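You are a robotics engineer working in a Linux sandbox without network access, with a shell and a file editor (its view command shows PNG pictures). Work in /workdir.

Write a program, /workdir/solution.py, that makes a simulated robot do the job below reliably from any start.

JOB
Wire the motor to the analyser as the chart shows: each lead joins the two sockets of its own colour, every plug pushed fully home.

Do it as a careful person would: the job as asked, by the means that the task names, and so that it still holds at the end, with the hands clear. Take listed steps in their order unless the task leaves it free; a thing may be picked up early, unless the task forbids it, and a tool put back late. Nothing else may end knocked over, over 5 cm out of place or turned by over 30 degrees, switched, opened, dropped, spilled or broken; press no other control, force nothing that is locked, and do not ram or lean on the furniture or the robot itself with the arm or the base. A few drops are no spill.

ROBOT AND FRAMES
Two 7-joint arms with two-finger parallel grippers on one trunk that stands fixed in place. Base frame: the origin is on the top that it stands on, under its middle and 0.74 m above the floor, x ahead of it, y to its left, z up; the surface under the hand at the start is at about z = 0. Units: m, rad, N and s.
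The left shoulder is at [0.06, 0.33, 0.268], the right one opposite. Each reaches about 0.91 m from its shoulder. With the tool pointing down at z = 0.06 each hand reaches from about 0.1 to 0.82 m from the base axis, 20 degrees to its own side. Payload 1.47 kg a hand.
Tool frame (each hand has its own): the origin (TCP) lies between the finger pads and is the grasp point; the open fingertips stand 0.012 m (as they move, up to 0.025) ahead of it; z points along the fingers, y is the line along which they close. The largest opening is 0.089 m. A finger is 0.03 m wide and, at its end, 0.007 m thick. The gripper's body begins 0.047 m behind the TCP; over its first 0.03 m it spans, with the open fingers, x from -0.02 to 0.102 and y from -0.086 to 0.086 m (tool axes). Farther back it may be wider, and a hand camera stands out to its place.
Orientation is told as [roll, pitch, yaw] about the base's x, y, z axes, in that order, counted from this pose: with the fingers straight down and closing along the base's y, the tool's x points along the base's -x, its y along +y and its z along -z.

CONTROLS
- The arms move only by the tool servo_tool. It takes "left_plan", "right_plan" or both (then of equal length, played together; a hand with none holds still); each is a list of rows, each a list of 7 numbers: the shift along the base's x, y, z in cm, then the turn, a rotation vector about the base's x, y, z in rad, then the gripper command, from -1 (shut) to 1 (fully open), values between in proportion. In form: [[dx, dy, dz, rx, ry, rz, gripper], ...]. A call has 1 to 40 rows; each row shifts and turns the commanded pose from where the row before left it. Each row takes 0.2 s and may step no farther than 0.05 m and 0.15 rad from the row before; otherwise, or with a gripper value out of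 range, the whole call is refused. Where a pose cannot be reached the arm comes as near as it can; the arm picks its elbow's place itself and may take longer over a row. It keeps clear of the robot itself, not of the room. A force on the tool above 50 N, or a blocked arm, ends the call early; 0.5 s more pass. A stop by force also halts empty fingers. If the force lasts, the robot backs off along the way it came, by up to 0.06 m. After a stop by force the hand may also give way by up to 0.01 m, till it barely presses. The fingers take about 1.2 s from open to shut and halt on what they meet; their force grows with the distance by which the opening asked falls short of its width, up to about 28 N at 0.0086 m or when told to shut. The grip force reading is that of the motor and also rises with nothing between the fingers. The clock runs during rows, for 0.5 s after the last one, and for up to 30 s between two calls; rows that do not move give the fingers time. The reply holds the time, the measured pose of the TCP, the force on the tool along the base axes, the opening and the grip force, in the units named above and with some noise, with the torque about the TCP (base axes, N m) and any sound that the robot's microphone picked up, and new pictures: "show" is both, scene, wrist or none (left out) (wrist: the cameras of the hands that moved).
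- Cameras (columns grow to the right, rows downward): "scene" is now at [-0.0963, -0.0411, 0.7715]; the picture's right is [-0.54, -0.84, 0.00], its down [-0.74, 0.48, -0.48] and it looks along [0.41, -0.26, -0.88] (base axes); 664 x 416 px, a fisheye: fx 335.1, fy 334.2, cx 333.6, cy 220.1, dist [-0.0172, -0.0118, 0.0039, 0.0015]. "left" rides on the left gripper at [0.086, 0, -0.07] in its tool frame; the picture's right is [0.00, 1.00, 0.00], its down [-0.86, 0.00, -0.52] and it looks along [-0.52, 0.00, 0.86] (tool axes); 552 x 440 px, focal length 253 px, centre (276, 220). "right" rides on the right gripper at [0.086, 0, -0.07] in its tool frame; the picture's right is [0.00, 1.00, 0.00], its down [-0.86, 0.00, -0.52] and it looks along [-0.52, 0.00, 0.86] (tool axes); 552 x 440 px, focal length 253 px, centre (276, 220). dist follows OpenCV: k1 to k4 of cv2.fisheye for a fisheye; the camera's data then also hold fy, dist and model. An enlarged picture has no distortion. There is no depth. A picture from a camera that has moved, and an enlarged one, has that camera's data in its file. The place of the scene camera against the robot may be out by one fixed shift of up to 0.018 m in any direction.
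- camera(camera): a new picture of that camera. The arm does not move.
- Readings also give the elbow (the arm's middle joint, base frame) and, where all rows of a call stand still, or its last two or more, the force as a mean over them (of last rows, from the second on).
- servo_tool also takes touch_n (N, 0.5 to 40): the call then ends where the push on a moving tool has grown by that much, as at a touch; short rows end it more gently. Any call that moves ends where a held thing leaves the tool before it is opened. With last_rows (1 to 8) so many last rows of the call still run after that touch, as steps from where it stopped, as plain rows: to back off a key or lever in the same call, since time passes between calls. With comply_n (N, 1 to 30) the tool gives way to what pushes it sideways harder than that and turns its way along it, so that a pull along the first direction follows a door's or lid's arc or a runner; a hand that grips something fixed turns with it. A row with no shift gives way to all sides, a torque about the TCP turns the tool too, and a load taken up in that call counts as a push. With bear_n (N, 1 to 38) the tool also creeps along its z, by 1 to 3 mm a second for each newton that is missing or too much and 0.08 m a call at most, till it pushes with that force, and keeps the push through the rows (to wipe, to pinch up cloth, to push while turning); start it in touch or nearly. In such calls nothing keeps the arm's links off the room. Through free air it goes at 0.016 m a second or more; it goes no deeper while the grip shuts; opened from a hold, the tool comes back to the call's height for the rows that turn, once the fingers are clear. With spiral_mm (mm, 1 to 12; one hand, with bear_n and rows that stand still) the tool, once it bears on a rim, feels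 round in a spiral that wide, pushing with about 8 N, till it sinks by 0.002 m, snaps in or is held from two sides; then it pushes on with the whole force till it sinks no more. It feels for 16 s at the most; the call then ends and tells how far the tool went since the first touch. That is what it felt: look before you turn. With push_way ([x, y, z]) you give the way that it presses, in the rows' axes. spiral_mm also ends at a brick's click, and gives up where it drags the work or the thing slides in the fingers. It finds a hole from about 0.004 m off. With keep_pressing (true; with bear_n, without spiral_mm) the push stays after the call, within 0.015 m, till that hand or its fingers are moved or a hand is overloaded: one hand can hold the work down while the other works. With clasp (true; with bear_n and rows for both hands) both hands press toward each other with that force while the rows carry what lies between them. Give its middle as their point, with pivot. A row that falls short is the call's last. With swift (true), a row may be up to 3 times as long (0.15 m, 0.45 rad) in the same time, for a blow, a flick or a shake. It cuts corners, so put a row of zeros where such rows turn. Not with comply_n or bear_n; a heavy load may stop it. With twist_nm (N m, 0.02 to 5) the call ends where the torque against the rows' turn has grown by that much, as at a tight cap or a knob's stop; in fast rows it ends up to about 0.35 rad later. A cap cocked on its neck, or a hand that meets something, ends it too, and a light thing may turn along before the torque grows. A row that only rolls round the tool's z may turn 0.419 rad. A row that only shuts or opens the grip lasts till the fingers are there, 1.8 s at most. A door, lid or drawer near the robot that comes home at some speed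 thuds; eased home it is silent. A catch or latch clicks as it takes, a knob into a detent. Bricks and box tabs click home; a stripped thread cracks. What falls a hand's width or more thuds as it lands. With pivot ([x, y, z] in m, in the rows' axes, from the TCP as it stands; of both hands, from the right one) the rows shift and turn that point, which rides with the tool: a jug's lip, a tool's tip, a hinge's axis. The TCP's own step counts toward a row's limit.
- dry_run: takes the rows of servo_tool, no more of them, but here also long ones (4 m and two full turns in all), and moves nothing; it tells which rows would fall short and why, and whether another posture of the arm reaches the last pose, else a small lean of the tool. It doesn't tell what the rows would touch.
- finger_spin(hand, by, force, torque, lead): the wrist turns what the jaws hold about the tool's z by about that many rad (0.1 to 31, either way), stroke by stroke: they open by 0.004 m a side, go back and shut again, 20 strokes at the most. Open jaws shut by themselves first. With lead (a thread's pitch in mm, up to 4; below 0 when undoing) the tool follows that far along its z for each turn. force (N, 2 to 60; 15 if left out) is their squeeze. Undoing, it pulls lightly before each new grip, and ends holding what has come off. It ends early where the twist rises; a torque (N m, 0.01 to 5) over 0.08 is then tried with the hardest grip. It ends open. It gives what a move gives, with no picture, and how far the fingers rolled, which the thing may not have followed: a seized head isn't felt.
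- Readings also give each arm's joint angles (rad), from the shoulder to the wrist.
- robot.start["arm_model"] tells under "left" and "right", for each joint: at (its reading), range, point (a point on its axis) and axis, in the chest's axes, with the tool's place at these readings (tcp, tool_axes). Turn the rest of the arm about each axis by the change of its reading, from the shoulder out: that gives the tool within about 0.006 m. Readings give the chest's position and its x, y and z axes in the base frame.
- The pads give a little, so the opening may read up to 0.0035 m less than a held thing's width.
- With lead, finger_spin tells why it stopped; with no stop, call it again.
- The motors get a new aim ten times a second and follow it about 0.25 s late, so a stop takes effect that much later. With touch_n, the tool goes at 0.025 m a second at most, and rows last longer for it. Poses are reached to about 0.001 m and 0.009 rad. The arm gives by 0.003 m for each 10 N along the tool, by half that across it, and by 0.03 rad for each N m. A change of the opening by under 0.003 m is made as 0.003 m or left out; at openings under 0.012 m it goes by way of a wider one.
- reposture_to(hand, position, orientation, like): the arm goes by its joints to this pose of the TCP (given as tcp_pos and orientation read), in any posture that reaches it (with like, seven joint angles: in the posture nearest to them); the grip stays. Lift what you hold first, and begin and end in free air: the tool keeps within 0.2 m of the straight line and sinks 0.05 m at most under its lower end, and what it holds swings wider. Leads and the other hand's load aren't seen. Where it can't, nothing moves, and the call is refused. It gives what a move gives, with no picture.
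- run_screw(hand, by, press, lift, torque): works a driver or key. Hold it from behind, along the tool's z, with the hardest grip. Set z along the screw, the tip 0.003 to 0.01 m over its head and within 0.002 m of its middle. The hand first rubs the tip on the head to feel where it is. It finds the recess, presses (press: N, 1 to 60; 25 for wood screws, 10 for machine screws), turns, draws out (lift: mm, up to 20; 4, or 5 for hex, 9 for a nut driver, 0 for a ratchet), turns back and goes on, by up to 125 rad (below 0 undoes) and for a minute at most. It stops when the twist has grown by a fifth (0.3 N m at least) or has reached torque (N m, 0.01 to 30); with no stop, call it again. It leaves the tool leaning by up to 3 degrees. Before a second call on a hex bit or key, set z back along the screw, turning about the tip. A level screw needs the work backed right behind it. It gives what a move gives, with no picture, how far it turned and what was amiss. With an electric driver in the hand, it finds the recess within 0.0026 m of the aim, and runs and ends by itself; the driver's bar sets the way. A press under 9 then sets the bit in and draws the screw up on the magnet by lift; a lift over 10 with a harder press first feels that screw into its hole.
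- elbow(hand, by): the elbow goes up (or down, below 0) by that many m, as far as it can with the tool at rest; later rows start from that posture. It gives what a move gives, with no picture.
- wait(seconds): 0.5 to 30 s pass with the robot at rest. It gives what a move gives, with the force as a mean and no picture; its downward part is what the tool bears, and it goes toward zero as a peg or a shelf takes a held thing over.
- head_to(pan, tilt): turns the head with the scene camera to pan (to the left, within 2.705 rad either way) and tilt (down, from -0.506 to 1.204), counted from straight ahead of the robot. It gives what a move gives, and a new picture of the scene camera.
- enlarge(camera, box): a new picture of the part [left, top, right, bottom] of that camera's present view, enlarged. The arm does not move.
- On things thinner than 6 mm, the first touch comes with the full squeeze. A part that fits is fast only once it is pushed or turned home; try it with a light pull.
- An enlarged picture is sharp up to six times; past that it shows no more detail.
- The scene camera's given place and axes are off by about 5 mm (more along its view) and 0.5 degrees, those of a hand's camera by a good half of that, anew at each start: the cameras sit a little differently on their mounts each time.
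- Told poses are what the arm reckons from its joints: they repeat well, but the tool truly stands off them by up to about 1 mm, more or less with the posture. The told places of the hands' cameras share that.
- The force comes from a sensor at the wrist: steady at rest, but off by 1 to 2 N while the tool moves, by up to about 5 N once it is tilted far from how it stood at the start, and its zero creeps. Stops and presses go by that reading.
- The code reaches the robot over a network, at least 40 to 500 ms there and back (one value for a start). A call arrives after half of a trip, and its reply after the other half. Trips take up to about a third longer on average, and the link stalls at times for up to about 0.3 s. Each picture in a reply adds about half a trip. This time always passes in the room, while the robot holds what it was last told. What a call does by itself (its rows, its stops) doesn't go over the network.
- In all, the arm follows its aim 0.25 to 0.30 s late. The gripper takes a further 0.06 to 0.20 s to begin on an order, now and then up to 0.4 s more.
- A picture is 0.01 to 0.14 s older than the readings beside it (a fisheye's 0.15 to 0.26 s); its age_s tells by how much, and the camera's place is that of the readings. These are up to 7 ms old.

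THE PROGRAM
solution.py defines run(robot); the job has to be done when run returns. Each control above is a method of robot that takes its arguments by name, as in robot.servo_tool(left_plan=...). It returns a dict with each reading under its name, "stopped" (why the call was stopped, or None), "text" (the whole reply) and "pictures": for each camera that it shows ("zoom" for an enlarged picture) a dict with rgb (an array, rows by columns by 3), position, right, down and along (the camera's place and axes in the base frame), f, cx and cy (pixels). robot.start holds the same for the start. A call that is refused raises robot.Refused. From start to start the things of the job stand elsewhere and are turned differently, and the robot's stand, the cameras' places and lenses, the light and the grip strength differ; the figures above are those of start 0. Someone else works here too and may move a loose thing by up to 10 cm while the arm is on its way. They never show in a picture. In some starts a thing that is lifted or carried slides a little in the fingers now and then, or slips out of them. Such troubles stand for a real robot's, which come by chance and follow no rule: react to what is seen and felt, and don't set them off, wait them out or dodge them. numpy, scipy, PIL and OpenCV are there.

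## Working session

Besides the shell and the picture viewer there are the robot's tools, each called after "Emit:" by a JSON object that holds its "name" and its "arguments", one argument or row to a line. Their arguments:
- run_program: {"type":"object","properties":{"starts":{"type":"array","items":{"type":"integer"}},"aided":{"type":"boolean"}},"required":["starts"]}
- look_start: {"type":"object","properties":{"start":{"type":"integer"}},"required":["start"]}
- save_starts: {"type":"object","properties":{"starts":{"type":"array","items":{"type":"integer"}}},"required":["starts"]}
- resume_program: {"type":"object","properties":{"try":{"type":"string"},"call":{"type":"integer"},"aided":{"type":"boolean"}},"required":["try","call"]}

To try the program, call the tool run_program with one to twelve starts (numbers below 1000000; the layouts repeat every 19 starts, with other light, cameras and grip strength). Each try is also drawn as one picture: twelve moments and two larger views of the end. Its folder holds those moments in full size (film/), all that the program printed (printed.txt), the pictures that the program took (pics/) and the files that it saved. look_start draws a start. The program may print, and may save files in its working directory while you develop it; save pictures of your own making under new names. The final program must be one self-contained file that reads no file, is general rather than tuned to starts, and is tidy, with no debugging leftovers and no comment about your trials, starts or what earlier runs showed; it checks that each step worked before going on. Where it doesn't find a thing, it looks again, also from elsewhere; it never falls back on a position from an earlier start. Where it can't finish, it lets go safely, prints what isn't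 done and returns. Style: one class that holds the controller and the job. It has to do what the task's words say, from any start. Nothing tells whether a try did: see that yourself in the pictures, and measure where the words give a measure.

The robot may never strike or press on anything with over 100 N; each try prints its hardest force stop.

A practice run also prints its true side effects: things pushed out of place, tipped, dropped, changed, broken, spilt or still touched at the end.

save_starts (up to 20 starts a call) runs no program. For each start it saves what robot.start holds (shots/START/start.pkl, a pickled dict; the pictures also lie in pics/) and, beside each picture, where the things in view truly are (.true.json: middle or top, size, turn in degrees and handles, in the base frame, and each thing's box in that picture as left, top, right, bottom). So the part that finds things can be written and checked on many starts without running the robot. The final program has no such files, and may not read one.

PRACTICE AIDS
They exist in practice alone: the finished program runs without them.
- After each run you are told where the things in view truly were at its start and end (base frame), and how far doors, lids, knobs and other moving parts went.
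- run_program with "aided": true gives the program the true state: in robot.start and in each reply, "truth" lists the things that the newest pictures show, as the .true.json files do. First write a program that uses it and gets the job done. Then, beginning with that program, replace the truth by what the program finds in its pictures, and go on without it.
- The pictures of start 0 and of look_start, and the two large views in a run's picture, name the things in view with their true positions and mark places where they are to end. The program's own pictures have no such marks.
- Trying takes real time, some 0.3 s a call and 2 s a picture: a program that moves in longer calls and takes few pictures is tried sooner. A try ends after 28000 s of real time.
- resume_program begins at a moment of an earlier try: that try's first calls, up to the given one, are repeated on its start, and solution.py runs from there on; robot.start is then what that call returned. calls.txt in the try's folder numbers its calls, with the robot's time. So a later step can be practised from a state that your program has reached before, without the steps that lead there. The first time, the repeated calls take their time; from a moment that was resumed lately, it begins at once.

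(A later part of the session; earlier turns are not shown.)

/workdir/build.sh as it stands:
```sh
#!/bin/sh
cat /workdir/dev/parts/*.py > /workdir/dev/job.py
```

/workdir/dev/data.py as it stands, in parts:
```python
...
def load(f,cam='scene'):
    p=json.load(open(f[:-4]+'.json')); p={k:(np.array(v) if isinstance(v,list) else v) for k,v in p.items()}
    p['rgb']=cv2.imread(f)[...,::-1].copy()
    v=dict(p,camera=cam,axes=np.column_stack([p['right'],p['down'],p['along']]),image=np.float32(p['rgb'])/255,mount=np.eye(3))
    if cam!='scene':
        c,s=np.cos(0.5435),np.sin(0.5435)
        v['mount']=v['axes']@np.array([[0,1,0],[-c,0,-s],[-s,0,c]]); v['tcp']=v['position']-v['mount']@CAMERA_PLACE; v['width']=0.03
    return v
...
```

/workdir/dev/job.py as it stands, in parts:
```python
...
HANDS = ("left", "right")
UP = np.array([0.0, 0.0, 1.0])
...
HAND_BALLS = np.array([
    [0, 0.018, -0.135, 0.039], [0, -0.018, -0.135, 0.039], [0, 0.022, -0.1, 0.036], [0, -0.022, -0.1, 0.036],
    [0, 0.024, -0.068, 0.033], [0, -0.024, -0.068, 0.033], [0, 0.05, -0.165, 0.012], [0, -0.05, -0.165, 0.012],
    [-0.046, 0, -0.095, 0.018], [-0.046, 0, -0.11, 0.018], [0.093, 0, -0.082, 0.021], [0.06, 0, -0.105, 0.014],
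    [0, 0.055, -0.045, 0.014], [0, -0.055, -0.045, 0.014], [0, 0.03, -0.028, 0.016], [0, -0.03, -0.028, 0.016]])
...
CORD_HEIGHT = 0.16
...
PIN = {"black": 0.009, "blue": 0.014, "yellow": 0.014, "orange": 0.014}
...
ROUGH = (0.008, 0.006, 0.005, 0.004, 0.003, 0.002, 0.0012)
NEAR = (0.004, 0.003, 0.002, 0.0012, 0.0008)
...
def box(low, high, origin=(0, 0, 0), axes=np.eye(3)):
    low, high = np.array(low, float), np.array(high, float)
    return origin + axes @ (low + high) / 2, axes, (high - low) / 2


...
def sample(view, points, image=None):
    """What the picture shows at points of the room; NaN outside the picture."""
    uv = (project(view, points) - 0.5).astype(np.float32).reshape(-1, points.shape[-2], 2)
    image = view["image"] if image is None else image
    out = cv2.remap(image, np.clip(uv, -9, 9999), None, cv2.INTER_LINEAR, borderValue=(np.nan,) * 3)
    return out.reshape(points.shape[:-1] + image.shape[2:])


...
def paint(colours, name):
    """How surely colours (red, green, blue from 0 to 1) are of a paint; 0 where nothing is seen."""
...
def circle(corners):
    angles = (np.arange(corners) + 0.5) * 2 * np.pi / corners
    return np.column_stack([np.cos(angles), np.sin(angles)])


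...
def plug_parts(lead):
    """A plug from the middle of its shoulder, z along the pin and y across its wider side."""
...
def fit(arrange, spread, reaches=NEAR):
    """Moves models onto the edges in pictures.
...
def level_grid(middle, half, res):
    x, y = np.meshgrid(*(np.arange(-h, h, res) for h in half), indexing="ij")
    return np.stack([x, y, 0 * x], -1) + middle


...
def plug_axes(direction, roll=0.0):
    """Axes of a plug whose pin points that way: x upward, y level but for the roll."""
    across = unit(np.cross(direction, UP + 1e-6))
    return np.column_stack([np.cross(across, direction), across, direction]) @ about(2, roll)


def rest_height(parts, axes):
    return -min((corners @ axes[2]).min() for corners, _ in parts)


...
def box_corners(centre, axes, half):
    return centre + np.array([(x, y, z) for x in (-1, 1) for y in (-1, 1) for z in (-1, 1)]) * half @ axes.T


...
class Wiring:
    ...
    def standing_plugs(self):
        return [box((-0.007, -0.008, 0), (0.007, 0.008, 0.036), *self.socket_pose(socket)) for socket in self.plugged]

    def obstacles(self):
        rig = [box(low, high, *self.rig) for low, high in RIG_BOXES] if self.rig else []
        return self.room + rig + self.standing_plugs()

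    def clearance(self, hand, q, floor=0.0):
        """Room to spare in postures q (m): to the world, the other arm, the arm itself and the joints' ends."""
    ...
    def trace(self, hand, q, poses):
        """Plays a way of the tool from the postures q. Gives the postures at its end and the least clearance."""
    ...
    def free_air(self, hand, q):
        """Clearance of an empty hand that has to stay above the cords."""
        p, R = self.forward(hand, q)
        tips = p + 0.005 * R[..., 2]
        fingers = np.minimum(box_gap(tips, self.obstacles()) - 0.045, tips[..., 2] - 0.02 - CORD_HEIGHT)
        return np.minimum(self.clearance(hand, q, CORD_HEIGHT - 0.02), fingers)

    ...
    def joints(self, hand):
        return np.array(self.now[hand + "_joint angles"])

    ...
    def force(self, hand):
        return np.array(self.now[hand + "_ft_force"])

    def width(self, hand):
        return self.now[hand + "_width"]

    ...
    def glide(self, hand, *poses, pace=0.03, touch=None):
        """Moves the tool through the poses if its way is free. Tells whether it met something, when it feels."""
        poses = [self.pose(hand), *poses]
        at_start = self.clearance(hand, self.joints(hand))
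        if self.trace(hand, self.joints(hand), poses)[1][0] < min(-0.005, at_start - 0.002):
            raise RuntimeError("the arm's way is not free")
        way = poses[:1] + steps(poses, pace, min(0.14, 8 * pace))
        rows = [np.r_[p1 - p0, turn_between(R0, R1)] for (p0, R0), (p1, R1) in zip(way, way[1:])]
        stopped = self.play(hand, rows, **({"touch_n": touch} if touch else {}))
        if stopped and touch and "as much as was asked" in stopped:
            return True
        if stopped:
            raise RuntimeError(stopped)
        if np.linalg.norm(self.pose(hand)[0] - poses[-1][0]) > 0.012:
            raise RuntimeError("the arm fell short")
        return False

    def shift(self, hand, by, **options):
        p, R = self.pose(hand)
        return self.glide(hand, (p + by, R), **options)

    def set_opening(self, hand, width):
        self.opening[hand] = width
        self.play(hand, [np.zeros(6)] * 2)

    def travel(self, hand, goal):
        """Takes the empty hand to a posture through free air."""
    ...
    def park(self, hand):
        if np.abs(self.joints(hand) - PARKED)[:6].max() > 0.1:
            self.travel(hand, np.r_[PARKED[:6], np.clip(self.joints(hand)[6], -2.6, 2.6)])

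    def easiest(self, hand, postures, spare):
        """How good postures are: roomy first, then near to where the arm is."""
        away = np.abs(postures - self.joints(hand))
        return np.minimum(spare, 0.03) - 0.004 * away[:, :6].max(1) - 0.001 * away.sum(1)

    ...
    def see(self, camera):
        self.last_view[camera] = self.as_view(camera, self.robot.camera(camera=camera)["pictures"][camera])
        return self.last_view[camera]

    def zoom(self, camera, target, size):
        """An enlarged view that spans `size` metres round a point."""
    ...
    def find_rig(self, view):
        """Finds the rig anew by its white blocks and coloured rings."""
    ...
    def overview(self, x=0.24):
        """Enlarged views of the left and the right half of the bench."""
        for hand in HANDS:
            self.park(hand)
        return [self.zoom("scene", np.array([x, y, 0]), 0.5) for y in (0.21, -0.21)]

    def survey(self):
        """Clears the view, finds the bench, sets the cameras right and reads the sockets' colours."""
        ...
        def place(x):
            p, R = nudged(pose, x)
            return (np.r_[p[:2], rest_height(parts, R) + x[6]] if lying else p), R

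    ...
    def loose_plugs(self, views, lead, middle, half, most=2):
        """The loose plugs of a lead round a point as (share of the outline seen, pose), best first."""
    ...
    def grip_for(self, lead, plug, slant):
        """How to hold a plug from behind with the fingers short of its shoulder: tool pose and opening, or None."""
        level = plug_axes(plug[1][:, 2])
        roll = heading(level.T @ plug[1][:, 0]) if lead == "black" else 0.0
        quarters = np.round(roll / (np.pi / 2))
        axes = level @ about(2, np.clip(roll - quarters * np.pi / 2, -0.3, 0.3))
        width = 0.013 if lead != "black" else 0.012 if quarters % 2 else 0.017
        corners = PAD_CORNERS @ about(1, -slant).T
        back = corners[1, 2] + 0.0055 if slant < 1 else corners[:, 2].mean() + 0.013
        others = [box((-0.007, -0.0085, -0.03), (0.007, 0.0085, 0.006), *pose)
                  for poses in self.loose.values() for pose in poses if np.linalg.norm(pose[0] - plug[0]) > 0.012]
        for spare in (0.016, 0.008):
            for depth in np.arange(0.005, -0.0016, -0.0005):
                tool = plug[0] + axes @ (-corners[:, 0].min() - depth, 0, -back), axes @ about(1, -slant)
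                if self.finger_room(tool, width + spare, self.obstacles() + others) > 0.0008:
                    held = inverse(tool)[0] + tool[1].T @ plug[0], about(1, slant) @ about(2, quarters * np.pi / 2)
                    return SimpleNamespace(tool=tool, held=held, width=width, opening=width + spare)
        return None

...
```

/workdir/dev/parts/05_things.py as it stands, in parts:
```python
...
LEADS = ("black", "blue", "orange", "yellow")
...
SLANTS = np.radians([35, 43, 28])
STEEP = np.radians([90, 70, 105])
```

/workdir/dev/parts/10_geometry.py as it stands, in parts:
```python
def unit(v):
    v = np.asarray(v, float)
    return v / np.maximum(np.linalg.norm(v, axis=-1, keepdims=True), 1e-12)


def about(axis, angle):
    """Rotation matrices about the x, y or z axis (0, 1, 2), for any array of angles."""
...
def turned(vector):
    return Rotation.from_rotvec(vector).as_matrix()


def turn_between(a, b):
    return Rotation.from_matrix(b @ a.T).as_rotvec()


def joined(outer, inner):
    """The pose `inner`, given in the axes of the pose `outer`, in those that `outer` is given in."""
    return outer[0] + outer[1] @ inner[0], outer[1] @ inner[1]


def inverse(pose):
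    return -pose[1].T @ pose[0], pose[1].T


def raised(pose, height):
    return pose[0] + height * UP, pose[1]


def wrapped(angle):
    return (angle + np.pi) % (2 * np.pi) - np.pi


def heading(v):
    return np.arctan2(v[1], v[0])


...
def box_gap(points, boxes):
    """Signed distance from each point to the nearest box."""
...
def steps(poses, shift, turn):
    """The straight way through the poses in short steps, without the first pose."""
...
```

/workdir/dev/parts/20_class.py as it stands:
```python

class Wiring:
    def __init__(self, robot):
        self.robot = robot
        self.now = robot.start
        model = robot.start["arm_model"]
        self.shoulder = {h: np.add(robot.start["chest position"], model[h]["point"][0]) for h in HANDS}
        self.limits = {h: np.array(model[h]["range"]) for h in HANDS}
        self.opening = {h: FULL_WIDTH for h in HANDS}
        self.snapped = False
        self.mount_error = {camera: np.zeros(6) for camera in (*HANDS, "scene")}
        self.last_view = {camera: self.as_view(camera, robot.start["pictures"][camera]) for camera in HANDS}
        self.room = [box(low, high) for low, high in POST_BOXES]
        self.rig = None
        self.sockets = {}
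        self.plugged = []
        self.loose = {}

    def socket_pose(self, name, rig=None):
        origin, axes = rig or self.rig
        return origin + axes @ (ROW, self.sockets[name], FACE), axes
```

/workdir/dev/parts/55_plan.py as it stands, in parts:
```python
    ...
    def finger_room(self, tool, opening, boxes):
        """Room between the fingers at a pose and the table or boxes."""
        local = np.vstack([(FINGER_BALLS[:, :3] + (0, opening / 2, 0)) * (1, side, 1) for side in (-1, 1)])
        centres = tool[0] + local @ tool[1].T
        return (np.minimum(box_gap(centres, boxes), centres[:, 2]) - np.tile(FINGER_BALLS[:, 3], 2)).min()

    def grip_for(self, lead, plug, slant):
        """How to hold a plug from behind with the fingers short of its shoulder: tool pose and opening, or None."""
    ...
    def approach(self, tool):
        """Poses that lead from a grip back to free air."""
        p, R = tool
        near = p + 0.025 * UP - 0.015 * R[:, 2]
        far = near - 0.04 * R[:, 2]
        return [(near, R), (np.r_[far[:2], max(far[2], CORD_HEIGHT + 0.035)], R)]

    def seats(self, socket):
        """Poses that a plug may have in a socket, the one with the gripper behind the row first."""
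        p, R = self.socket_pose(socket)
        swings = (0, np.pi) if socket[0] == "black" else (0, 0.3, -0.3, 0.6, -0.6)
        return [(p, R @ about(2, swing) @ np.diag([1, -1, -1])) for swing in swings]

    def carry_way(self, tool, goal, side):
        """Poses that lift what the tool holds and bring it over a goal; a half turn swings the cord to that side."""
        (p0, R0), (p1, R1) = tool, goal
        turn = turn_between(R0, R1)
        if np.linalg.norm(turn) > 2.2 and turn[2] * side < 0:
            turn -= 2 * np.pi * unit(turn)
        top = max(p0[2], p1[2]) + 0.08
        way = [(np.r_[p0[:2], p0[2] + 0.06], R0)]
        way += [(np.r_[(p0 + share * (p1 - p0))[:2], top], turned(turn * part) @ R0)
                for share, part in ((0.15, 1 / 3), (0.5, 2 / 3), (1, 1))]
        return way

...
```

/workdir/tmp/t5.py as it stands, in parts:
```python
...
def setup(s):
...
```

```bash
cd /workdir; python3 - <<'E'
p='dev/parts/55_plan.py'; s=open(p).read()
s=s[:s.index("    def carry_way")]
s+='''    def carry_ways(self, tool, end, anchor, rise):
        """Ways that lift what the tool holds and bring it over an end pose without winding the cord round the hand."""
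        (p0, R0), (p1, R1) = tool, end
        short = turn_between(R0, R1)
        turns = [short] + [short - 2 * np.pi * unit(short)] * bool(np.linalg.norm(short) > 2)
        line = (p1 - p0) * (1, 1, 0)
        aside = unit(np.cross(UP, line))
        middles = [(p0 + p1) / 2]
        if anchor is not None and 0 < (anchor - p0) @ line < line @ line:
            off = (p0 - anchor) @ aside
            middles = [anchor + aside * side * max(side * off, 0.05) for side in np.copysign(1, off) * np.array([1, -1])]
        top = max(p0[2], p1[2]) + rise
        for middle in middles:
            for turn in turns:
                stops = (p0, 0), ((p0 + middle) / 2, 0.3), (middle, 0.65), (p1, 1)
                way = [(np.r_[p[:2], top], turned(turn * part) @ R0) for p, part in stops]
                way[0] = raised(tool, min(0.07, top - p0[2]))
                if anchor is not None:
                    winding = np.unwrap([wrapped(heading(anchor - p) - heading(-R[:, 0]))
                                         for p, R in [tool] + steps(way, 0.02, 0.3)])
                    if abs(winding[-1]) > 3.0:
                        continue
                yield way

    def onward(self, hand, postures, tool, grip, socket, anchor):
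        """For postures that hold a plug, the most room on a way to the socket; and the best of those ways."""
        room, best = np.full(len(postures), -1.0), None
        for seat in self.seats(socket):
            end = joined(seat, inverse(grip.held))
            if self.finger_room(end, grip.width + 0.003, self.standing_plugs()) < -0.001:
                continue
            for way in self.carry_ways(tool, end, anchor, 0.09):
                spare = self.trace(hand, postures, [tool, *way, end, *self.approach(end)])[1]
                if spare.max() > room.max() + 0.002:
                    room, best = spare, (way, seat)
                if room.max() > AMPLE:
                    return room, best
        return room, best

    def reaches(self, lead, plug, slants, hands):
        """Each way to grip a plug: slant, grip, hand, its postures at the grip and in free air, and their room."""
        for slant in slants:
            grip = self.grip_for(lead, plug, slant)
            for hand in hands if grip else ():
                postures = self.postures(hand, *grip.tool, step=0.12)
                postures = postures[self.clearance(hand, postures) > 0]
                starts, spare = self.trace(hand, postures, [grip.tool, *self.approach(grip.tool)])
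                spare = np.minimum(spare, self.free_air(hand, starts))
                if (spare > 0).any():
                    yield slant, grip, hand, postures[spare > 0], starts[spare > 0], spare[spare > 0]

    def stages(self, lead, plug, anchor, fixed):
        """Poses on the free table in which a plug can be gripped from behind, the least strained first."""
        places = level_grid((0.28, 0.02, 0.0065), (0.3, 0.48), 0.03).reshape(-1, 3)
        taken = [box_corners(*b) for b in self.obstacles()]
        round_it = places[:, None] + np.c_[0.028 * circle(12), np.zeros(12)] * np.array([1, 0.5] * 6)[:, None]
        free = (box_gap(places, self.obstacles()) > 0.035) & (box_gap(places, [self.table]) < -0.04)
        if self.bench is not None:
            free &= np.min([paint(sample(self.bench, round_it), "green").min(1)], 0) > 0.3
        places, yaws = np.repeat(places[free], 16, 0), np.tile(np.arange(16) * np.pi / 8, free.sum())
        axes = about(2, yaws) @ plug_axes(np.array([1.0, 0, 0]))
        tool = self.grip_for(lead, (np.array([0.3, 0, 1.0]), plug_axes(np.array([1.0, 0, 0]))), SLANTS[0])
        hand = np.vstack([HAND_BALLS, [0, 0, -0.18, 0.06], [0, 0, -0.26, 0.08]])
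        local = (hand[:, :3] - tool.held[0]) @ tool.held[1]
        balls = places[:, None] + local @ np.swapaxes(axes, 1, 2)
        room = (box_gap(balls, self.obstacles()) - hand[:, 3]).min(1)
        to_anchor = (anchor - places + 0.06 * axes[:, :, 2]) * (1, 1, 0)
        bend = np.arccos(np.clip(-(unit(to_anchor) * axes[:, :, 2]).sum(1), -1, 1))
        span = np.linalg.norm(to_anchor, axis=1)
        strain = np.linalg.norm(places - plug[0], axis=1) + 0.04 * np.abs(wrapped(yaws - heading(plug[1][:, 2])))
        strain += (0.08 * bend + np.abs(span - 0.16)) * fixed - 2 * np.minimum(room, 0.04)
        good = np.flatnonzero((room > 0.015) & ((span < 0.21) | (not fixed)))
        chosen = []
        for k in good[np.argsort(strain[good])]:
            if all(np.linalg.norm(places[k] - places[j]) + 0.1 * abs(wrapped(yaws[k] - yaws[j])) > 0.07 for j in chosen):
                chosen.append(k)
                yield places[k], axes[k]

    def plan(self, lead, plug, socket, anchor, hands, fixed):
        """How to fetch a plug for a socket: straight from behind, or from above and by way of a better place."""
        best = None

        def offer(room, **choice):
            nonlocal best
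            k = self.easiest(hand, starts, 3 * room).argmax()
            if room[k] > (best.room + 0.002 if best else 0):
                best = SimpleNamespace(hand=hand, slant=slant, start=starts[k], room=room[k], **choice)
            return best and best.room > AMPLE

        for slant, grip, hand, postures, starts, spare in self.reaches(lead, plug, SLANTS, hands):
            if offer(np.minimum(spare, self.onward(hand, postures, grip.tool, grip, socket, anchor)[0]), stage=None):
                return best
        options = list(self.reaches(lead, plug, STEEP, hands))[:3]
        for stage, _ in zip(self.stages(lead, plug, anchor, fixed), range(25)):
            second = self.grip_for(lead, stage, SLANTS[0])
            for slant, grip, hand, postures, starts, spare in options if second else ():
                down = joined(stage, inverse(grip.held))
                for way in self.carry_ways(grip.tool, down, None, 0.07):
                    ends, room = self.trace(hand, postures, [grip.tool, *way, down, second.tool])
                    room = np.minimum(room, spare)
                    if room.max() > 0:
                        room[room > 0] = np.minimum(room[room > 0], self.onward(
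                            hand, ends[room > 0], second.tool, second, socket, anchor)[0])
                        if offer(room, stage=stage):
                            return best
        return best
'''
open(p,'w').write(s)
p='dev/parts/05_things.py'; s=open(p).read()
s+='''AMPLE = 0.006
'''
open(p,'w').write(s)
E
./build.sh; cat > tmp/t7.py <<'E'
exec(open('tmp/t5.py').read().split("if __name__")[0])
for s in map(int,sys.argv[1:]):
    w=setup(s); out=[]; w.bench=None; w.table=box((-0.1,-0.36,-1),(0.7,0.53,1))
    for lead in LEADS:
        P=sorted(w.loose.get(lead,[]),key=lambda p:abs(p[0][1]-w.rig[0][1])); o=''
        if len(P)<2: out.append(lead+' ?'); continue
        side=1 if P[0][0][1]>w.rig[0][1] else -1; B=('motor','analyser')[::side]
        for k,(plug,b) in enumerate(zip(P,B)):
            anchor=P[1][0] if k==0 else w.socket_pose((lead,B[0]))[0]
            if k:
                d=(plug[0]-anchor)*[1,1,0]; n=np.linalg.norm(d)
                plug=(np.r_[(anchor+unit(d)*np.clip(n,0.17,0.27))[:2],0.0065],plug_axes(unit(unit(d)+0.7*plug[1][:,2]))); w.loose[lead]=[plug]
            t=time.time(); r=w.plan(lead,plug,(lead,b),anchor,HANDS[::side],k==1)
            o+=' %s%2.0f:%2.0f'%(r.hand[0],np.degrees(r.slant),r.room*1000) if r else ' -------'
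            if r and r.stage: o+='>%.0fcm%.0f'%(100*np.linalg.norm(r.stage[0]-plug[0]),np.degrees(heading(r.stage[1][:,2])))
            o+='(%.0fs)'%(time.time()-t)
            w.plugged.append((lead,b))
        del w.loose[lead]
        out.append(lead[:3]+o)
    print(s,' | '.join(out),flush=True)
E
(python3 tmp/t7.py 0 1 2 3 4 5 6 7 8 9 > tmp/a.txt &  python3 tmp/t7.py 10 11 12 13 14 15 16 17 18 > tmp/b.txt; wait); cat tmp/a.txt tmp/b.txt
```

```text
0 bla r43:12(1s) r35:10(0s) | blu r90:10>8cm112(1s) l70:10>4cm-113(1s) | ora l70: 6>4cm-135(2s) r90:10>6cm135(1s) | yel r70:10>5cm135(2s) l35:11(0s)
1 bla r35:12(0s) r35:12(0s) | blu r70: 7>5cm-113(1s) r70:10>1cm158(2s) | ora l35: 8(0s) r43: 9(2s) | yel l35:11(0s) l35:11(0s)
2 bla r70:10>5cm135(0s) r43:12(0s) | blu r90: 8>1cm135(0s) l90:10>8cm-90(1s) | ora r90:10>7cm-158(2s) r90: 6>6cm135(1s) | yel l35:11(0s) l35:10(0s)
3 bla r35:12(0s) r35:10(0s) | blu r35:11(0s) l90:10>10cm-113(3s) | ora l105: 3>13cm112(10s) r90:10>13cm135(2s) | yel l105: 0>11cm-135(8s) l35:11(0s)
4 bla r35:12(0s) r35:12(0s) | blu r70:10>2cm135(2s) l70:10>1cm-90(1s) | ora l90:10>5cm-158(1s) r90:10>4cm180(1s) | yel l35:11(0s) l35:11(0s)
5 bla r35:12(0s) r35:12(0s) | blu r70: 7>4cm112(1s) r70:10>8cm-158(1s) | ora -------(0s) r90:10>10cm90(1s) | yel r70: 1>7cm90(5s) l70: 0>13cm135(2s)
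6 black ? | blu r35:12(0s) r43:11(3s) | ora l35:12(0s) r90:10>7cm180(3s) | yel l35: 3(5s) l35:11(0s)
7 bla r35:12(0s) r35: 6(0s) | blu -------(3s) r70: 8>11cm158(4s) | ora l70: 1>11cm180(3s) -------(0s) | yel l70: 8>14cm-135(3s) l35:10(0s)
8 bla r70:10>7cm112(1s) r43:10(1s) | blu r70: 4>9cm135(4s) -------(2s) | ora -------(0s) r70: 9>7cm-158(3s) | yel l90:10>9cm180(1s) l35:10(0s)
9 bla r35:12(0s) r35:12(0s) | blu r43: 7(1s) l90:10>5cm-90(2s) | ora r90:10>6cm90(2s) r90:10>5cm90(1s) | yel l35: 9(0s) l35:11(0s)
10 bla r70: 8>4cm180(1s) r70:10>0cm-158(1s) | blu r90: 8>6cm158(1s) r70: 7>9cm-158(2s) | ora r90:10>7cm-158(1s) r90:10>3cm112(1s) | yel l70:10>7cm158(1s) l35:10(0s)
11 bla r70:10>8cm135(1s) -------(3s) | blu r90: 8>5cm112(1s) l90:10>6cm-113(1s) | ora l35: 9(0s) l70: 0>6cm180(6s) | yel l43:12(0s) l35:11(0s)
12 bla r35:12(0s) r43:12(0s) | blu r70:10>6cm112(2s) l70:10>5cm-90(2s) | ora l35:11(0s) l43:12(1s) | yel l70:10>9cm180(2s) l35:11(0s)
13 bla r35:12(0s) r35:12(0s) | blu r35:11(0s) r35: 9(0s) | ora l90: 8>5cm-113(1s) r90:10>3cm90(1s) | yel l35:11(0s) l35:11(0s)
14 bla r35:12(0s) r43:12(1s) | blu r70:10>8cm-135(2s) -------(0s) | ora r70:10>12cm-158(3s) r90: 3>10cm-158(11s) | yel -------(2s) l35:11(0s)
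15 bla r35:12(0s) r35: 0(1s) | blu r43: 2(2s) r43: 1(3s) | ora l70: 7>10cm-158(1s) r90: 7>5cm90(1s) | yel l70:10>13cm158(2s) l35: 7(0s)
16 bla r35:12(0s) r35:12(0s) | blu r90:10>2cm112(1s) r35: 7(0s) | ora -------(5s) l43: 7(0s) | yel l70: 7>13cm180(3s) l35:10(0s)
17 bla r35:12(0s) r35:12(0s) | blu r43:12(1s) r43:12(0s) | ora l90: 9>4cm-135(1s) r90:10>3cm68(1s) | yel l70:10>8cm180(1s) l35:11(0s)
18 bla r35:12(0s) r43: 9(0s) | blu r70: 6>8cm135(1s) l70:10>10cm-158(3s) | ora l70: 7>8cm-158(2s) l70:10>5cm158(1s) | yel -------(1s) r35: 7(0s)
```

```bash
cd /workdir; cat > dev/parts/60_handle.py <<'E'

    # ------------------------------------------------------------------ handling a plug

    def spot(self, hand, lead, guess, overview):
        """Finds a plug again from free air, with the hand's camera and the overview that showed it."""
        views = [self.zoom(hand, guess[0], 0.2), overview]
        pose, shares = self.measure(views, lead, guess, False)
        if shares[0] < 0.5 or min(shares) < 0.3:
            found = self.loose_plugs(views, lead, guess[0], (0.1, 0.1))
            if not found:
                raise RuntimeError("the %s plug is not where it was seen" % lead)
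            pose = min(found, key=lambda f: np.linalg.norm(f[1][0] - guess[0]))[1]
        return pose

    def track(self, hand, lead, guess):
        """Follows a plug from close by."""
        view = self.zoom(hand, guess[0] - 0.01 * guess[1][:, 2], 0.11)
        lying = guess[0][2] - rest_height(plug_parts(lead), guess[1]) < 0.005
        pose, (share,) = self.measure([view], lead, guess, lying)
        if share < 0.5:
            for other, rough in self.loose_plugs([view], lead, guess[0], (0.04, 0.04)):
                if other > share + 0.05 and np.linalg.norm(rough[0] - guess[0]) < 0.03:
                    pose, share = rough, other
        if share < 0.25:
            raise RuntimeError("the %s plug is lost from sight" % lead)
        return pose

    def settle(self, hand, lead, plug, slant):
        """Sets the open fingers beside a plug, following it if it gives way, and shuts them. Gives the grip."""
        for attempt in range(4):
            plug = self.track(hand, lead, plug)
            p, R = self.pose(hand)
            skew = wrapped(heading(R[:, 1]) - heading(plug_axes(plug[1][:, 2])[:, 1]))
            between = abs((plug[0] - p) @ R[:, 2]) < 0.04 and (plug[0] - p) @ R[:, 0] > -0.02
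            if between and abs(skew) < 0.45:
                pivot = plug[0] - 0.018 * plug[1][:, 2]
                plug = pivot + about(2, skew) @ (plug[0] - pivot), about(2, skew) @ plug[1]
            grip = self.grip_for(lead, plug, slant)
            if grip is None:
                raise RuntimeError("no room for the fingers at the %s plug" % lead)
            miss = (grip.tool[0] - p) @ plug[1]
            if (np.abs(miss) < (0.0015, 0.003, 0.0012)).all() and np.linalg.norm(turn_between(R, grip.tool[1])) < 0.12:
                break
            if attempt == 3:
                raise RuntimeError("the fingers do not get beside the %s plug" % lead)
            self.glide(hand, raised(grip.tool, 0.003), grip.tool, pace=0.003, touch=7)
        self.set_opening(hand, 0.0)
        if not 0.0105 < self.width(hand) < (0.0185 if lead == "black" else 0.0148):
            raise RuntimeError("the fingers have not shut on the %s plug" % lead)
        place = joined(inverse(self.pose(hand)), plug)
        pitch = np.arctan2(place[1][0, 2], place[1][2, 2])
        roll = np.pi / 2 if lead == "black" and self.width(hand) < 0.0145 else 0.0
        grip.width, grip.held = self.width(hand), (place[0] * (1, 0, 1), about(1, pitch) @ about(2, roll))
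        return grip

    def look_in_hand(self, hand, lead, grip, view):
        """Measures anew how the held plug sits in the fingers."""
        parts, tool = plug_parts(lead), self.pose(hand)
        pivot = grip.held[0] - 0.018 * grip.held[1][:, 2]
        free = about(1, np.arctan2(grip.held[1][0, 2], grip.held[1][2, 2]))

        def held(x):
            turn = turned(free @ x[3:])
            return pivot + free @ x[:3] + turn @ (grip.held[0] - pivot), turn @ grip.held[1]

        x, (share,) = fit(lambda x: [(view, parts, joined(tool, held(x)))], [0.0007, 0.001, 0.003, 0.02, 0.05, 0.02])
        if share < 0.2:
            raise RuntimeError("the %s plug is not seen in the fingers" % lead)
        grip.held = held(x)

    def carry(self, hand, way):
        if self.glide(hand, *way, pace=0.02, touch=12):
            raise RuntimeError("the lead is caught")

    def restage(self, hand, lead, grip, stage):
        """Lays the held plug down and, with the fingers still round it, turns to hold it from behind."""
        tool, down = self.pose(hand), joined(stage, inverse(grip.held))
        ways = [[*way, raised(down, 0.012)] for way in self.carry_ways(tool, down, None, 0.07)]
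        last = self.grip_for(lead, stage, SLANTS[0]).tool
        self.carry(hand, max(ways, key=lambda way: self.trace(hand, self.joints(hand), [tool, *way, last])[1][0]))
        self.glide(hand, down, pace=0.002, touch=4)
        self.set_opening(hand, grip.width + 0.008)
        start = np.arctan2(grip.held[1][0, 2], grip.held[1][2, 2])
        self.glide(hand, *(raised(self.grip_for(lead, stage, slant).tool, 0.002)
                           for slant in np.linspace(start, SLANTS[0], 6)), pace=0.012)
        return self.settle(hand, lead, stage, SLANTS[0])

    def insert(self, hand, lead, grip, socket, seat):
        """Aims the held plug at its socket by sight, finds the hole and pushes the plug home."""
        rig, reaches = self.rig, ROUGH
        place = joined(inverse(rig), seat)

        def tool_at(gap):
            return joined(raised(joined(rig, place), PIN[lead] + gap), inverse(grip.held))

        def depth():
            return tool_at(0)[0][2] - self.pose(hand)[0][2]

        for attempt in range(3):
            for gap in (0.016, 0.005):
                self.glide(hand, tool_at(gap), pace=0.005, touch=8)
                view = self.zoom(hand, joined(rig, place)[0] + 0.02 * UP, 0.12)
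                rig, share = self.fit_rig([view], rig, reaches)
                if share < 0.15:
                    raise RuntimeError("the socket is not seen")
                self.look_in_hand(hand, lead, grip, view)
                reaches = NEAR
            self.snapped = False
            self.glide(hand, tool_at(0.003), pace=0.002)
            self.glide(hand, tool_at(-PIN[lead]), pace=0.0007, touch=9)
            if depth() < 0.0035:
                self.play(hand, [np.zeros(6)] * 10, bear_n=12, spiral_mm=4, push_way=[0, 0, -1])
            if depth() > 0.0035:
                break
            self.shift(hand, 0.01 * UP, pace=0.004)
        else:
            raise RuntimeError("the %s plug does not find its socket" % lead)
        for push in (25, 34):
            self.shift(hand, -(PIN[lead] - depth() + 0.012) * UP, pace=0.0007, touch=push)
            if self.snapped:
                break
        if not self.snapped and depth() < PIN[lead] - 0.002:
            raise RuntimeError("the %s plug does not go home" % lead)
        self.set_opening(hand, grip.width + 0.006)
        self.plugged.append(socket)

    def withdraw(self, hand):
        """Takes the empty hand back up to free air."""
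        p, R = tool = self.pose(hand)
        if self.free_air(hand, self.joints(hand)) < 0:
            ways = [self.approach(tool), [raised(tool, max(CORD_HEIGHT + 0.04 - p[2], 0.03))]]
            self.glide(hand, *max(ways, key=lambda way: min(self.trace(hand, self.joints(hand), [tool, *way])[1][0], 0)))
E
cat > dev/parts/70_job.py <<'E'

    # ------------------------------------------------------------------ the job

    def take_stock(self):
        """Checks the rig's place and finds the loose plugs. Gives the views that show them."""
        views = self.overview()
        self.bench = self.see("scene")
        rig, share = self.fit_rig(views, self.rig)
        if share < 0.3:
            rig, share = self.fit_rig(views, self.find_rig(self.bench), ROUGH)
        if np.linalg.norm(rig[0] - self.rig[0]) > 0.003:
            self.rig = rig[0] * (1, 1, 0), about(2, heading(rig[1][:, 0]))
        self.loose, self.shown_by = {}, {}
        for lead in LEADS:
            wanted = 2 - sum(socket[0] == lead for socket in self.plugged)
            found = [(share, pose, view) for view in views if wanted
                     for share, pose in self.loose_plugs([view], lead, np.array([0.25, 0, 0]), (0.32, 0.52), wanted)]
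            self.loose[lead], self.shown_by[lead] = [], []
            for share, pose, view in sorted(found, key=lambda f: -f[0]):
                if len(self.loose[lead]) < wanted and all(np.linalg.norm(pose[0] - p) > 0.015 for p, _ in self.loose[lead]):
                    self.loose[lead].append(pose)
                    self.shown_by[lead].append(view)

    def wire(self, lead):
        """Puts one more plug of a lead into its socket."""
        self.take_stock()
        plugs = self.loose[lead]
        if not plugs:
            raise RuntimeError("no loose %s plug is seen" % lead)
        sides = [((p - self.rig[0]) @ self.rig[1])[1] for p, _ in plugs]
        k = int(np.argmin(np.abs(sides)))
        done = [socket for socket in self.plugged if socket[0] == lead]
        if done:
            socket, anchor = (lead, "motor" if done[0][1] == "analyser" else "analyser"), self.socket_pose(done[0])[0]
        else:
            socket = lead, "motor" if np.mean(sides) > 0 else "analyser"
            anchor = plugs[1 - k][0] if len(plugs) > 1 else plugs[k][0] - 0.1 * plugs[k][1][:, 2]
        plug, hands = plugs[k], HANDS[::1 if plugs[k][0][1] > 0 else -1]
        for attempt in range(3):
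            plan = self.plan(lead, plug, socket, anchor, hands, bool(done))
            if plan is None:
                raise RuntimeError("the %s plug cannot be reached" % lead)
            hand = plan.hand
            self.park(HANDS[hand == "left"])
            self.travel(hand, plan.start)
            guess, plug = plug, self.spot(hand, lead, plug, self.shown_by[lead][k])
            plugs[k] = plug
            if np.linalg.norm(plug[0] - guess[0]) < 0.012 and plug[1][:, 2] @ guess[1][:, 2] > 0.98:
                break
        grip = self.grip_for(lead, plug, plan.slant)
        if grip is None:
            raise RuntimeError("no room for the fingers at the %s plug" % lead)
        self.set_opening(hand, grip.opening)
        near, far = self.approach(grip.tool)
        self.glide(hand, far, near)
        grip = self.settle(hand, lead, plug, plan.slant)
        if plan.stage:
            grip = self.restage(hand, lead, grip, plan.stage)
        room, best = self.onward(hand, self.joints(hand)[None], self.pose(hand), grip, socket, anchor)
        if room[0] < -0.004:
            raise RuntimeError("no way to the socket")
        self.carry(hand, best[0])
        self.insert(hand, lead, grip, socket, best[1])
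        self.withdraw(hand)

    def recover(self):
        for hand in HANDS:
            if self.opening[hand] == 0:
                self.set_opening(hand, self.width(hand) + 0.01)
            self.withdraw(hand)

    def run(self):
        self.survey()
        for lead in LEADS:
            failures = 0
            while sum(socket[0] == lead for socket in self.plugged) < 2 and failures < 2:
                try:
                    self.wire(lead)
                except RuntimeError as problem:
                    print(problem)
                    failures += 1
                    self.recover()
        for hand in HANDS:
            self.park(hand)


def run(robot):
    Wiring(robot).run()
E
python3 - <<'E'
p='dev/parts/20_class.py'; s=open(p).read()
s=s.replace("        self.loose = {}\n","        self.loose = {}\n        self.shown_by = {}\n        self.table = self.bench = None\n")
open(p,'w').write(s)
p='dev/parts/55_plan.py'; s=open(p).read()
s=s.replace("        taken = [box_corners(*b) for b in self.obstacles()]\n","")
s=s.replace("np.arange(0.005, -0.0016, -0.0005)","np.arange(0.005 if slant < 1 else 0.002, -0.0016, -0.0005)")
open(p,'w').write(s)
p='dev/parts/30_arm.py'; s=open(p).read()
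s=s.replace('''        if np.linalg.norm(self.pose(hand)[0] - poses[-1][0]) > 0.012:''','''        if np.linalg.norm(self.pose(hand)[0] - poses[-1][0]) > 0.015:''')
open(p,'w').write(s)
E
./build.sh
cat > dev/devrun.py <<'E'
"Wraps the job with logging; never part of the final program."
import sys,pickle,time,os,glob,traceback,json
import job
from job import *
np.set_printoptions(precision=4,suppress=True,linewidth=200)
class Proxy:
    def __init__(s,r,n=0): s.r=r; s.n=n; s.start=r.start; s.Refused=r.Refused; s.truth=None; s.known={}
    def __getattr__(s,k):
        f=getattr(s.r,k)
        def g(**a):
            s.n+=1; o=f(**a)
            if o.get('truth'): s.truth=o['truth']
            if o.get('stopped') and 'as much as' not in o['stopped']: print('   #%d stop: %s'%(s.n,o['stopped'][:110]))
            h=[l for l in o['text'].split('\n') if 'heard' in l]
            if h: print('   #%d %s'%(s.n,h))
            return o
        return g
def ps(pose):
    p,R=pose; return '[%.4f %.4f %.4f] h%.0f t%.1f r%.0f'%(*p,np.degrees(heading(R[:,2])),np.degrees(-np.arcsin(R[2,2])),np.degrees(heading(plug_axes(R[:,2]).T@R[:,0])))
def hs(h): return '[%.1f %.1f %.1f] b%.1f'%(*(h[0]@h[1]*1000),np.degrees(np.arctan2(h[1][0,2],h[1][2,2])))
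class Dev(Wiring):
    def say(s,*a): print('#%d t%.0f'%(s.robot.n,s.now['t']),*a,flush=True)
    def true(s,lead,pose):
        T=[t for t in (s.robot.truth or []) if 'plug' in t['name'] and t['name'].startswith(lead.replace('black','sensor'))]
        if not T: return ''
        c=pose[0]-pose[1][:,2]*(0.0125 if lead=='black' else 0.01); t=min(T,key=lambda t:np.linalg.norm(c-t['centre']))
        return '| err %s true yaw%.0f tilt%.0f'%(((c-t['centre'])*1000).round(1),t['yaw']+90,90-t['tilt'])
    def as_view(s,camera,picture):
        v=super().as_view(camera,picture); v['n']=getattr(s.robot,'n',0)
        pickle.dump(dict({k:x for k,x in v.items() if k not in('image','rgb')},truth=s.robot.truth),open('v%04d.pkl'%v['n'],'wb')); return v
    def dump(s,tag):
        st={k:v for k,v in s.__dict__.items() if k not in('robot','now','bench','shown_by','last_view')}
        st['last_view']={k:dict(v,image=np.zeros(v['image'].shape,np.uint8),rgb=None) for k,v in s.last_view.items()}
        pickle.dump((st,{k:v for k,v in s.now.items() if k!='pictures'}),open('s%04d.pkl'%s.robot.n,'wb')); s.say('==',tag)
    def calibrate(s,h): super().calibrate(h); s.say('cal',h,s.mount_error[h],s.rig[0])
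    def wire(s,lead):
        s.now=s.robot.wait(seconds=0.5); s.dump(lead)
        if s.robot.n>=LIMIT[0] or len(s.plugged)>=LIMIT[1]: raise KeyboardInterrupt
        try: super().wire(lead)
        except RuntimeError as e:
            s.say('FAIL',e,[f.name+':%d'%f.lineno for f in traceback.extract_tb(e.__traceback__)][1:]); s.see('scene'); raise
    def take_stock(s,*a):
        t=time.process_time(); r=super().take_stock(*a); s.say('stock',{k:len(v) for k,v in s.loose.items()},'%.1fs'%(time.process_time()-t)); return r
    def plan(s,lead,plug,socket,*a):
        t=time.process_time(); r=super().plan(lead,plug,socket,*a)
        s.say('plan',socket,ps(plug),s.true(lead,plug),r and (r.hand,round(np.degrees(r.slant)),round(r.room*1000),r.stage and ps(r.stage)),'%.1fs'%(time.process_time()-t)); return r
    def measure(s,*a,**k): r=super().measure(*a,**k); s.sh=np.round(r[1],2); return r
    def spot(s,hand,lead,*a): r=super().spot(hand,lead,*a); s.say('spot',ps(r),s.sh,s.true(lead,r)); return r
    def track(s,hand,lead,*a): r=super().track(hand,lead,*a); s.say('track',ps(r),s.sh,s.true(lead,r)); return r
    def settle(s,hand,lead,*a): r=super().settle(hand,lead,*a); s.say('gripped w%.4f'%r.width,hs(r.held),s.pose(hand)[0]); return r
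    def carry(s,hand,way): r=super().carry(hand,way); s.see('scene'); s.say('carried w%.4f'%s.width(hand),s.force(hand)); return r
    def fit_rig(s,*a,**k): r=super().fit_rig(*a,**k); s.lastrig=r; return r
    def look_in_hand(s,hand,lead,grip,view):
        r=super().look_in_hand(hand,lead,grip,view); P=joined(s.pose(hand),grip.held)
        s.say('held',hs(grip.held),s.true(lead,P),'rig',((s.lastrig[0][0]-s.rig[0])*1000).round(1),round(s.lastrig[1],2)); return r
    def play(s,hand,rows,**o):
        r=super().play(hand,rows,**o)
        if o.get('touch_n',0)>=9 and o['touch_n']!=12 or 'spiral_mm' in o: s.say('  push',o,s.pose(hand)[0],s.force(hand),bool(r))
        return r
    def insert(s,hand,lead,grip,socket,seat):
        r=super().insert(hand,lead,grip,socket,seat); s.zoom(hand,seat[0]+0.02*UP,0.12); s.say('IN',socket,s.true(lead,seat)); return r
LIMIT=[10**6,8]
def go(robot,resume=None,plugs=8):
    LIMIT[1]=plugs
    if resume:
        st,now=pickle.load(open(glob.glob('/workdir/runs/%s*/s%04d.pkl'%resume)[0],'rb'))
        w=Dev.__new__(Dev); w.__dict__.update(st); w.robot=Proxy(robot,resume[1]); w.now=now; w.survey=lambda:None; w.shown_by={}; w.bench=None
        w.dump=lambda tag,d=w.dump:(w.__dict__.pop('survey',0),w.__dict__.pop('dump',0),d(tag))
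    else: w=Dev(Proxy(robot))
    try: w.run()
    except KeyboardInterrupt:
        for h in HANDS: w.park(h)
        w.overview()
    w.say('end',w.plugged)
E
cat > solution.py <<'E'
import sys; sys.path.insert(0,'/workdir/dev')
import devrun
def run(robot): devrun.go(robot)
E
python3 -m pyflakes dev/job.py 2>/dev/null; python3 -c "import sys; sys.path.insert(0,'dev'); import devrun"
```

```text
(no output)
```

Emit:
{"name": "run_program", "arguments": {
  "starts": [13],
  "aided": true
}}

```text
start 13: the program ran to its end; ended at 557 s after 244 calls; force stops 0; side effects: none; picture: runs/016_start13/film.png
truly, at the start (base frame, m): blue phase lead middle [0.265, -0.204, 0.005]; blue phase plug middle [0.156, -0.189, 0.006], turned 112.0 degrees; blue phase plug middle [0.171, -0.228, 0.006], turned 112.0 degrees; yellow phase lead middle [0.298, 0.301, 0.003]; yellow phase plug middle [0.193, 0.276, 0.006], turned 114.0 degrees; yellow phase plug middle [0.21, 0.238, 0.006], turned 114.0 degrees; orange phase lead middle [0.336, 0.165, 0.003]; orange phase plug middle [0.228, 0.169, 0.006], turned 99.0 degrees; orange phase plug middle [0.235, 0.127, 0.006], turned 99.0 degrees; sensor lead middle [0.269, -0.254, 0.003]; sensor plug middle [0.169, -0.288, 0.006], turned 120.0 degrees; sensor plug middle [0.189, -0.324, 0.006], turned 120.0 degrees; motor test rig middle [0.39, -0.04, 0.027], turned -83.0 degrees; wiring chart middle [0.641, -0.013, 0.133], turned -96.0 degrees
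truly, at the end (base frame, m): blue phase lead middle [0.297, -0.02, 0.096]; blue phase plug middle [0.362, -0.108, 0.06], turned -113.0 degrees; blue phase plug middle [0.34, 0.078, 0.059], turned -33.0 degrees; yellow phase lead middle [0.309, -0.042, 0.123]; yellow phase plug middle [0.366, -0.138, 0.06], turned -175.0 degrees; yellow phase plug middle [0.344, 0.049, 0.054], turned -84.0 degrees; orange phase lead middle [0.327, -0.079, 0.107]; orange phase plug middle [0.369, -0.167, 0.06], turned -166.0 degrees; orange phase plug middle [0.347, 0.019, 0.055], turned -84.0 degrees; sensor lead middle [0.337, -0.2, 0.032]; sensor plug middle [0.353, -0.072, 0.052], turned -48.0 degrees; sensor plug middle [0.221, -0.268, 0.006], turned 109.0 degrees
] | err [-0.7 -0.8  1.3] true yaw204 tilt0
#200 t436 track [0.2000 0.2326 0.0076] h-156 t-1.8 r2 [0.73] | err [-0.9 -1.4  1.3] true yaw204 tilt0
#201 t438 gripped w0.0127 [-20.0 0.0 30.3] b34.5 [0.2279 0.2458 0.0266]
#203 t452 carried w0.0127 [0.4 0.3 0.7]
#205 t455 held [-19.9 1.4 28.6] b34.0 | err [ 0.6 -0.7  0.7] true yaw6 tilt88 rig [-1.7 -3.   0.8] 0.56
#207 t457 held [-20.0 1.6 28.3] b34.3 | err [ 1.  -1.   1.1] true yaw6 tilt89 rig [-2.3 -3.5  0.8] 0.59
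#209 t463   push {'touch_n': 9} [0.3642 0.0512 0.0789] [ 0.7 -0.4  1.4] True
   #210 ['heard: snap']
#210 t469   push {'touch_n': 25} [0.3643 0.0504 0.0735] [1.9 0.7 1.8] True
#212 t470 IN ('yellow', 'motor') | err [-0.1  1.3  0. ] true yaw5 tilt89
#214 t473 == yellow
#218 t475 stock {'black': 2, 'blue': 0, 'orange': 1, 'yellow': 1} 1.4s
#218 t475 plan ('yellow', 'analyser') [0.1912 0.2491 0.0063] h128 t15.6 r2 | err [0.2 0.5 2. ] true yaw46 tilt1 ('left', 35, 8, None) 0.1s
#220 t480 spot [0.1893 0.2472 0.0075] h136 t1.5 r2 [0.76 0.65] | err [-0.6 -0.8  0.8] true yaw46 tilt1
#220 t480 plan ('yellow', 'analyser') [0.1893 0.2472 0.0075] h136 t1.5 r2 | err [-0.6 -0.8  0.8] true yaw46 tilt1 ('left', 35, 7, None) 0.1s
#223 t489 spot [0.1895 0.2472 0.0080] h136 t0.2 r2 [0.73 0.66] | err [-0.3 -0.8  1. ] true yaw46 tilt1
#226 t493 track [0.1901 0.2479 0.0070] h135 t-0.6 r1 [0.69] | err [ 0.2 -0.1 -0.1] true yaw46 tilt1
#228 t496 track [0.1901 0.2480 0.0071] h135 t-0.7 r2 [0.63] | err [ 0.2 -0.1 -0.1] true yaw46 tilt1
#229 t498 gripped w0.0127 [-20.3 0.0 29.7] b35.2 [0.212  0.2275 0.027 ]
#231 t519 carried w0.0127 [-0.1  0.7  1.1]
#233 t522 held [-20.3 1.1 29.5] b35.5 | err [ 0.2 -1.1  1.5] true yaw-84 tilt89 rig [-3.  -1.2 -0.6] 0.58
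#235 t524 held [-20.4 0.7 29.2] b35.2 | err [-0.1 -0.4  1.3] true yaw-85 tilt88 rig [-2.7 -1.1 -0. ] 0.64
#237 t528   push {'touch_n': 9} [ 0.3841 -0.1359  0.0885] [0.7 0.5 1.6] True
   #238 stop: stopped in row 10 (left hand): it sank and bears again, or is held from two sides; the commanded pose is now t
#238 t540   push {'bear_n': 12, 'spiral_mm': 4, 'push_way': [0, 0, -1]} [ 0.3882 -0.1366  0.0792] [0.3 1.1 2.2] True
#239 t545   push {'touch_n': 25} [ 0.3883 -0.1368  0.0789] [-0.3  1.9  3.3] True
#240 t550   push {'touch_n': 34} [ 0.3895 -0.1368  0.0742] [-4.2 10.8 26. ] False
#242 t553 IN ('yellow', 'analyser') | err [ 0.5  0.6 -6. ] true yaw-85 tilt89
#244 t557 end [('blue', 'analyser'), ('blue', 'motor'), ('orange', 'motor'), ('yellow', 'motor'), ('yellow', 'analyser')]
```

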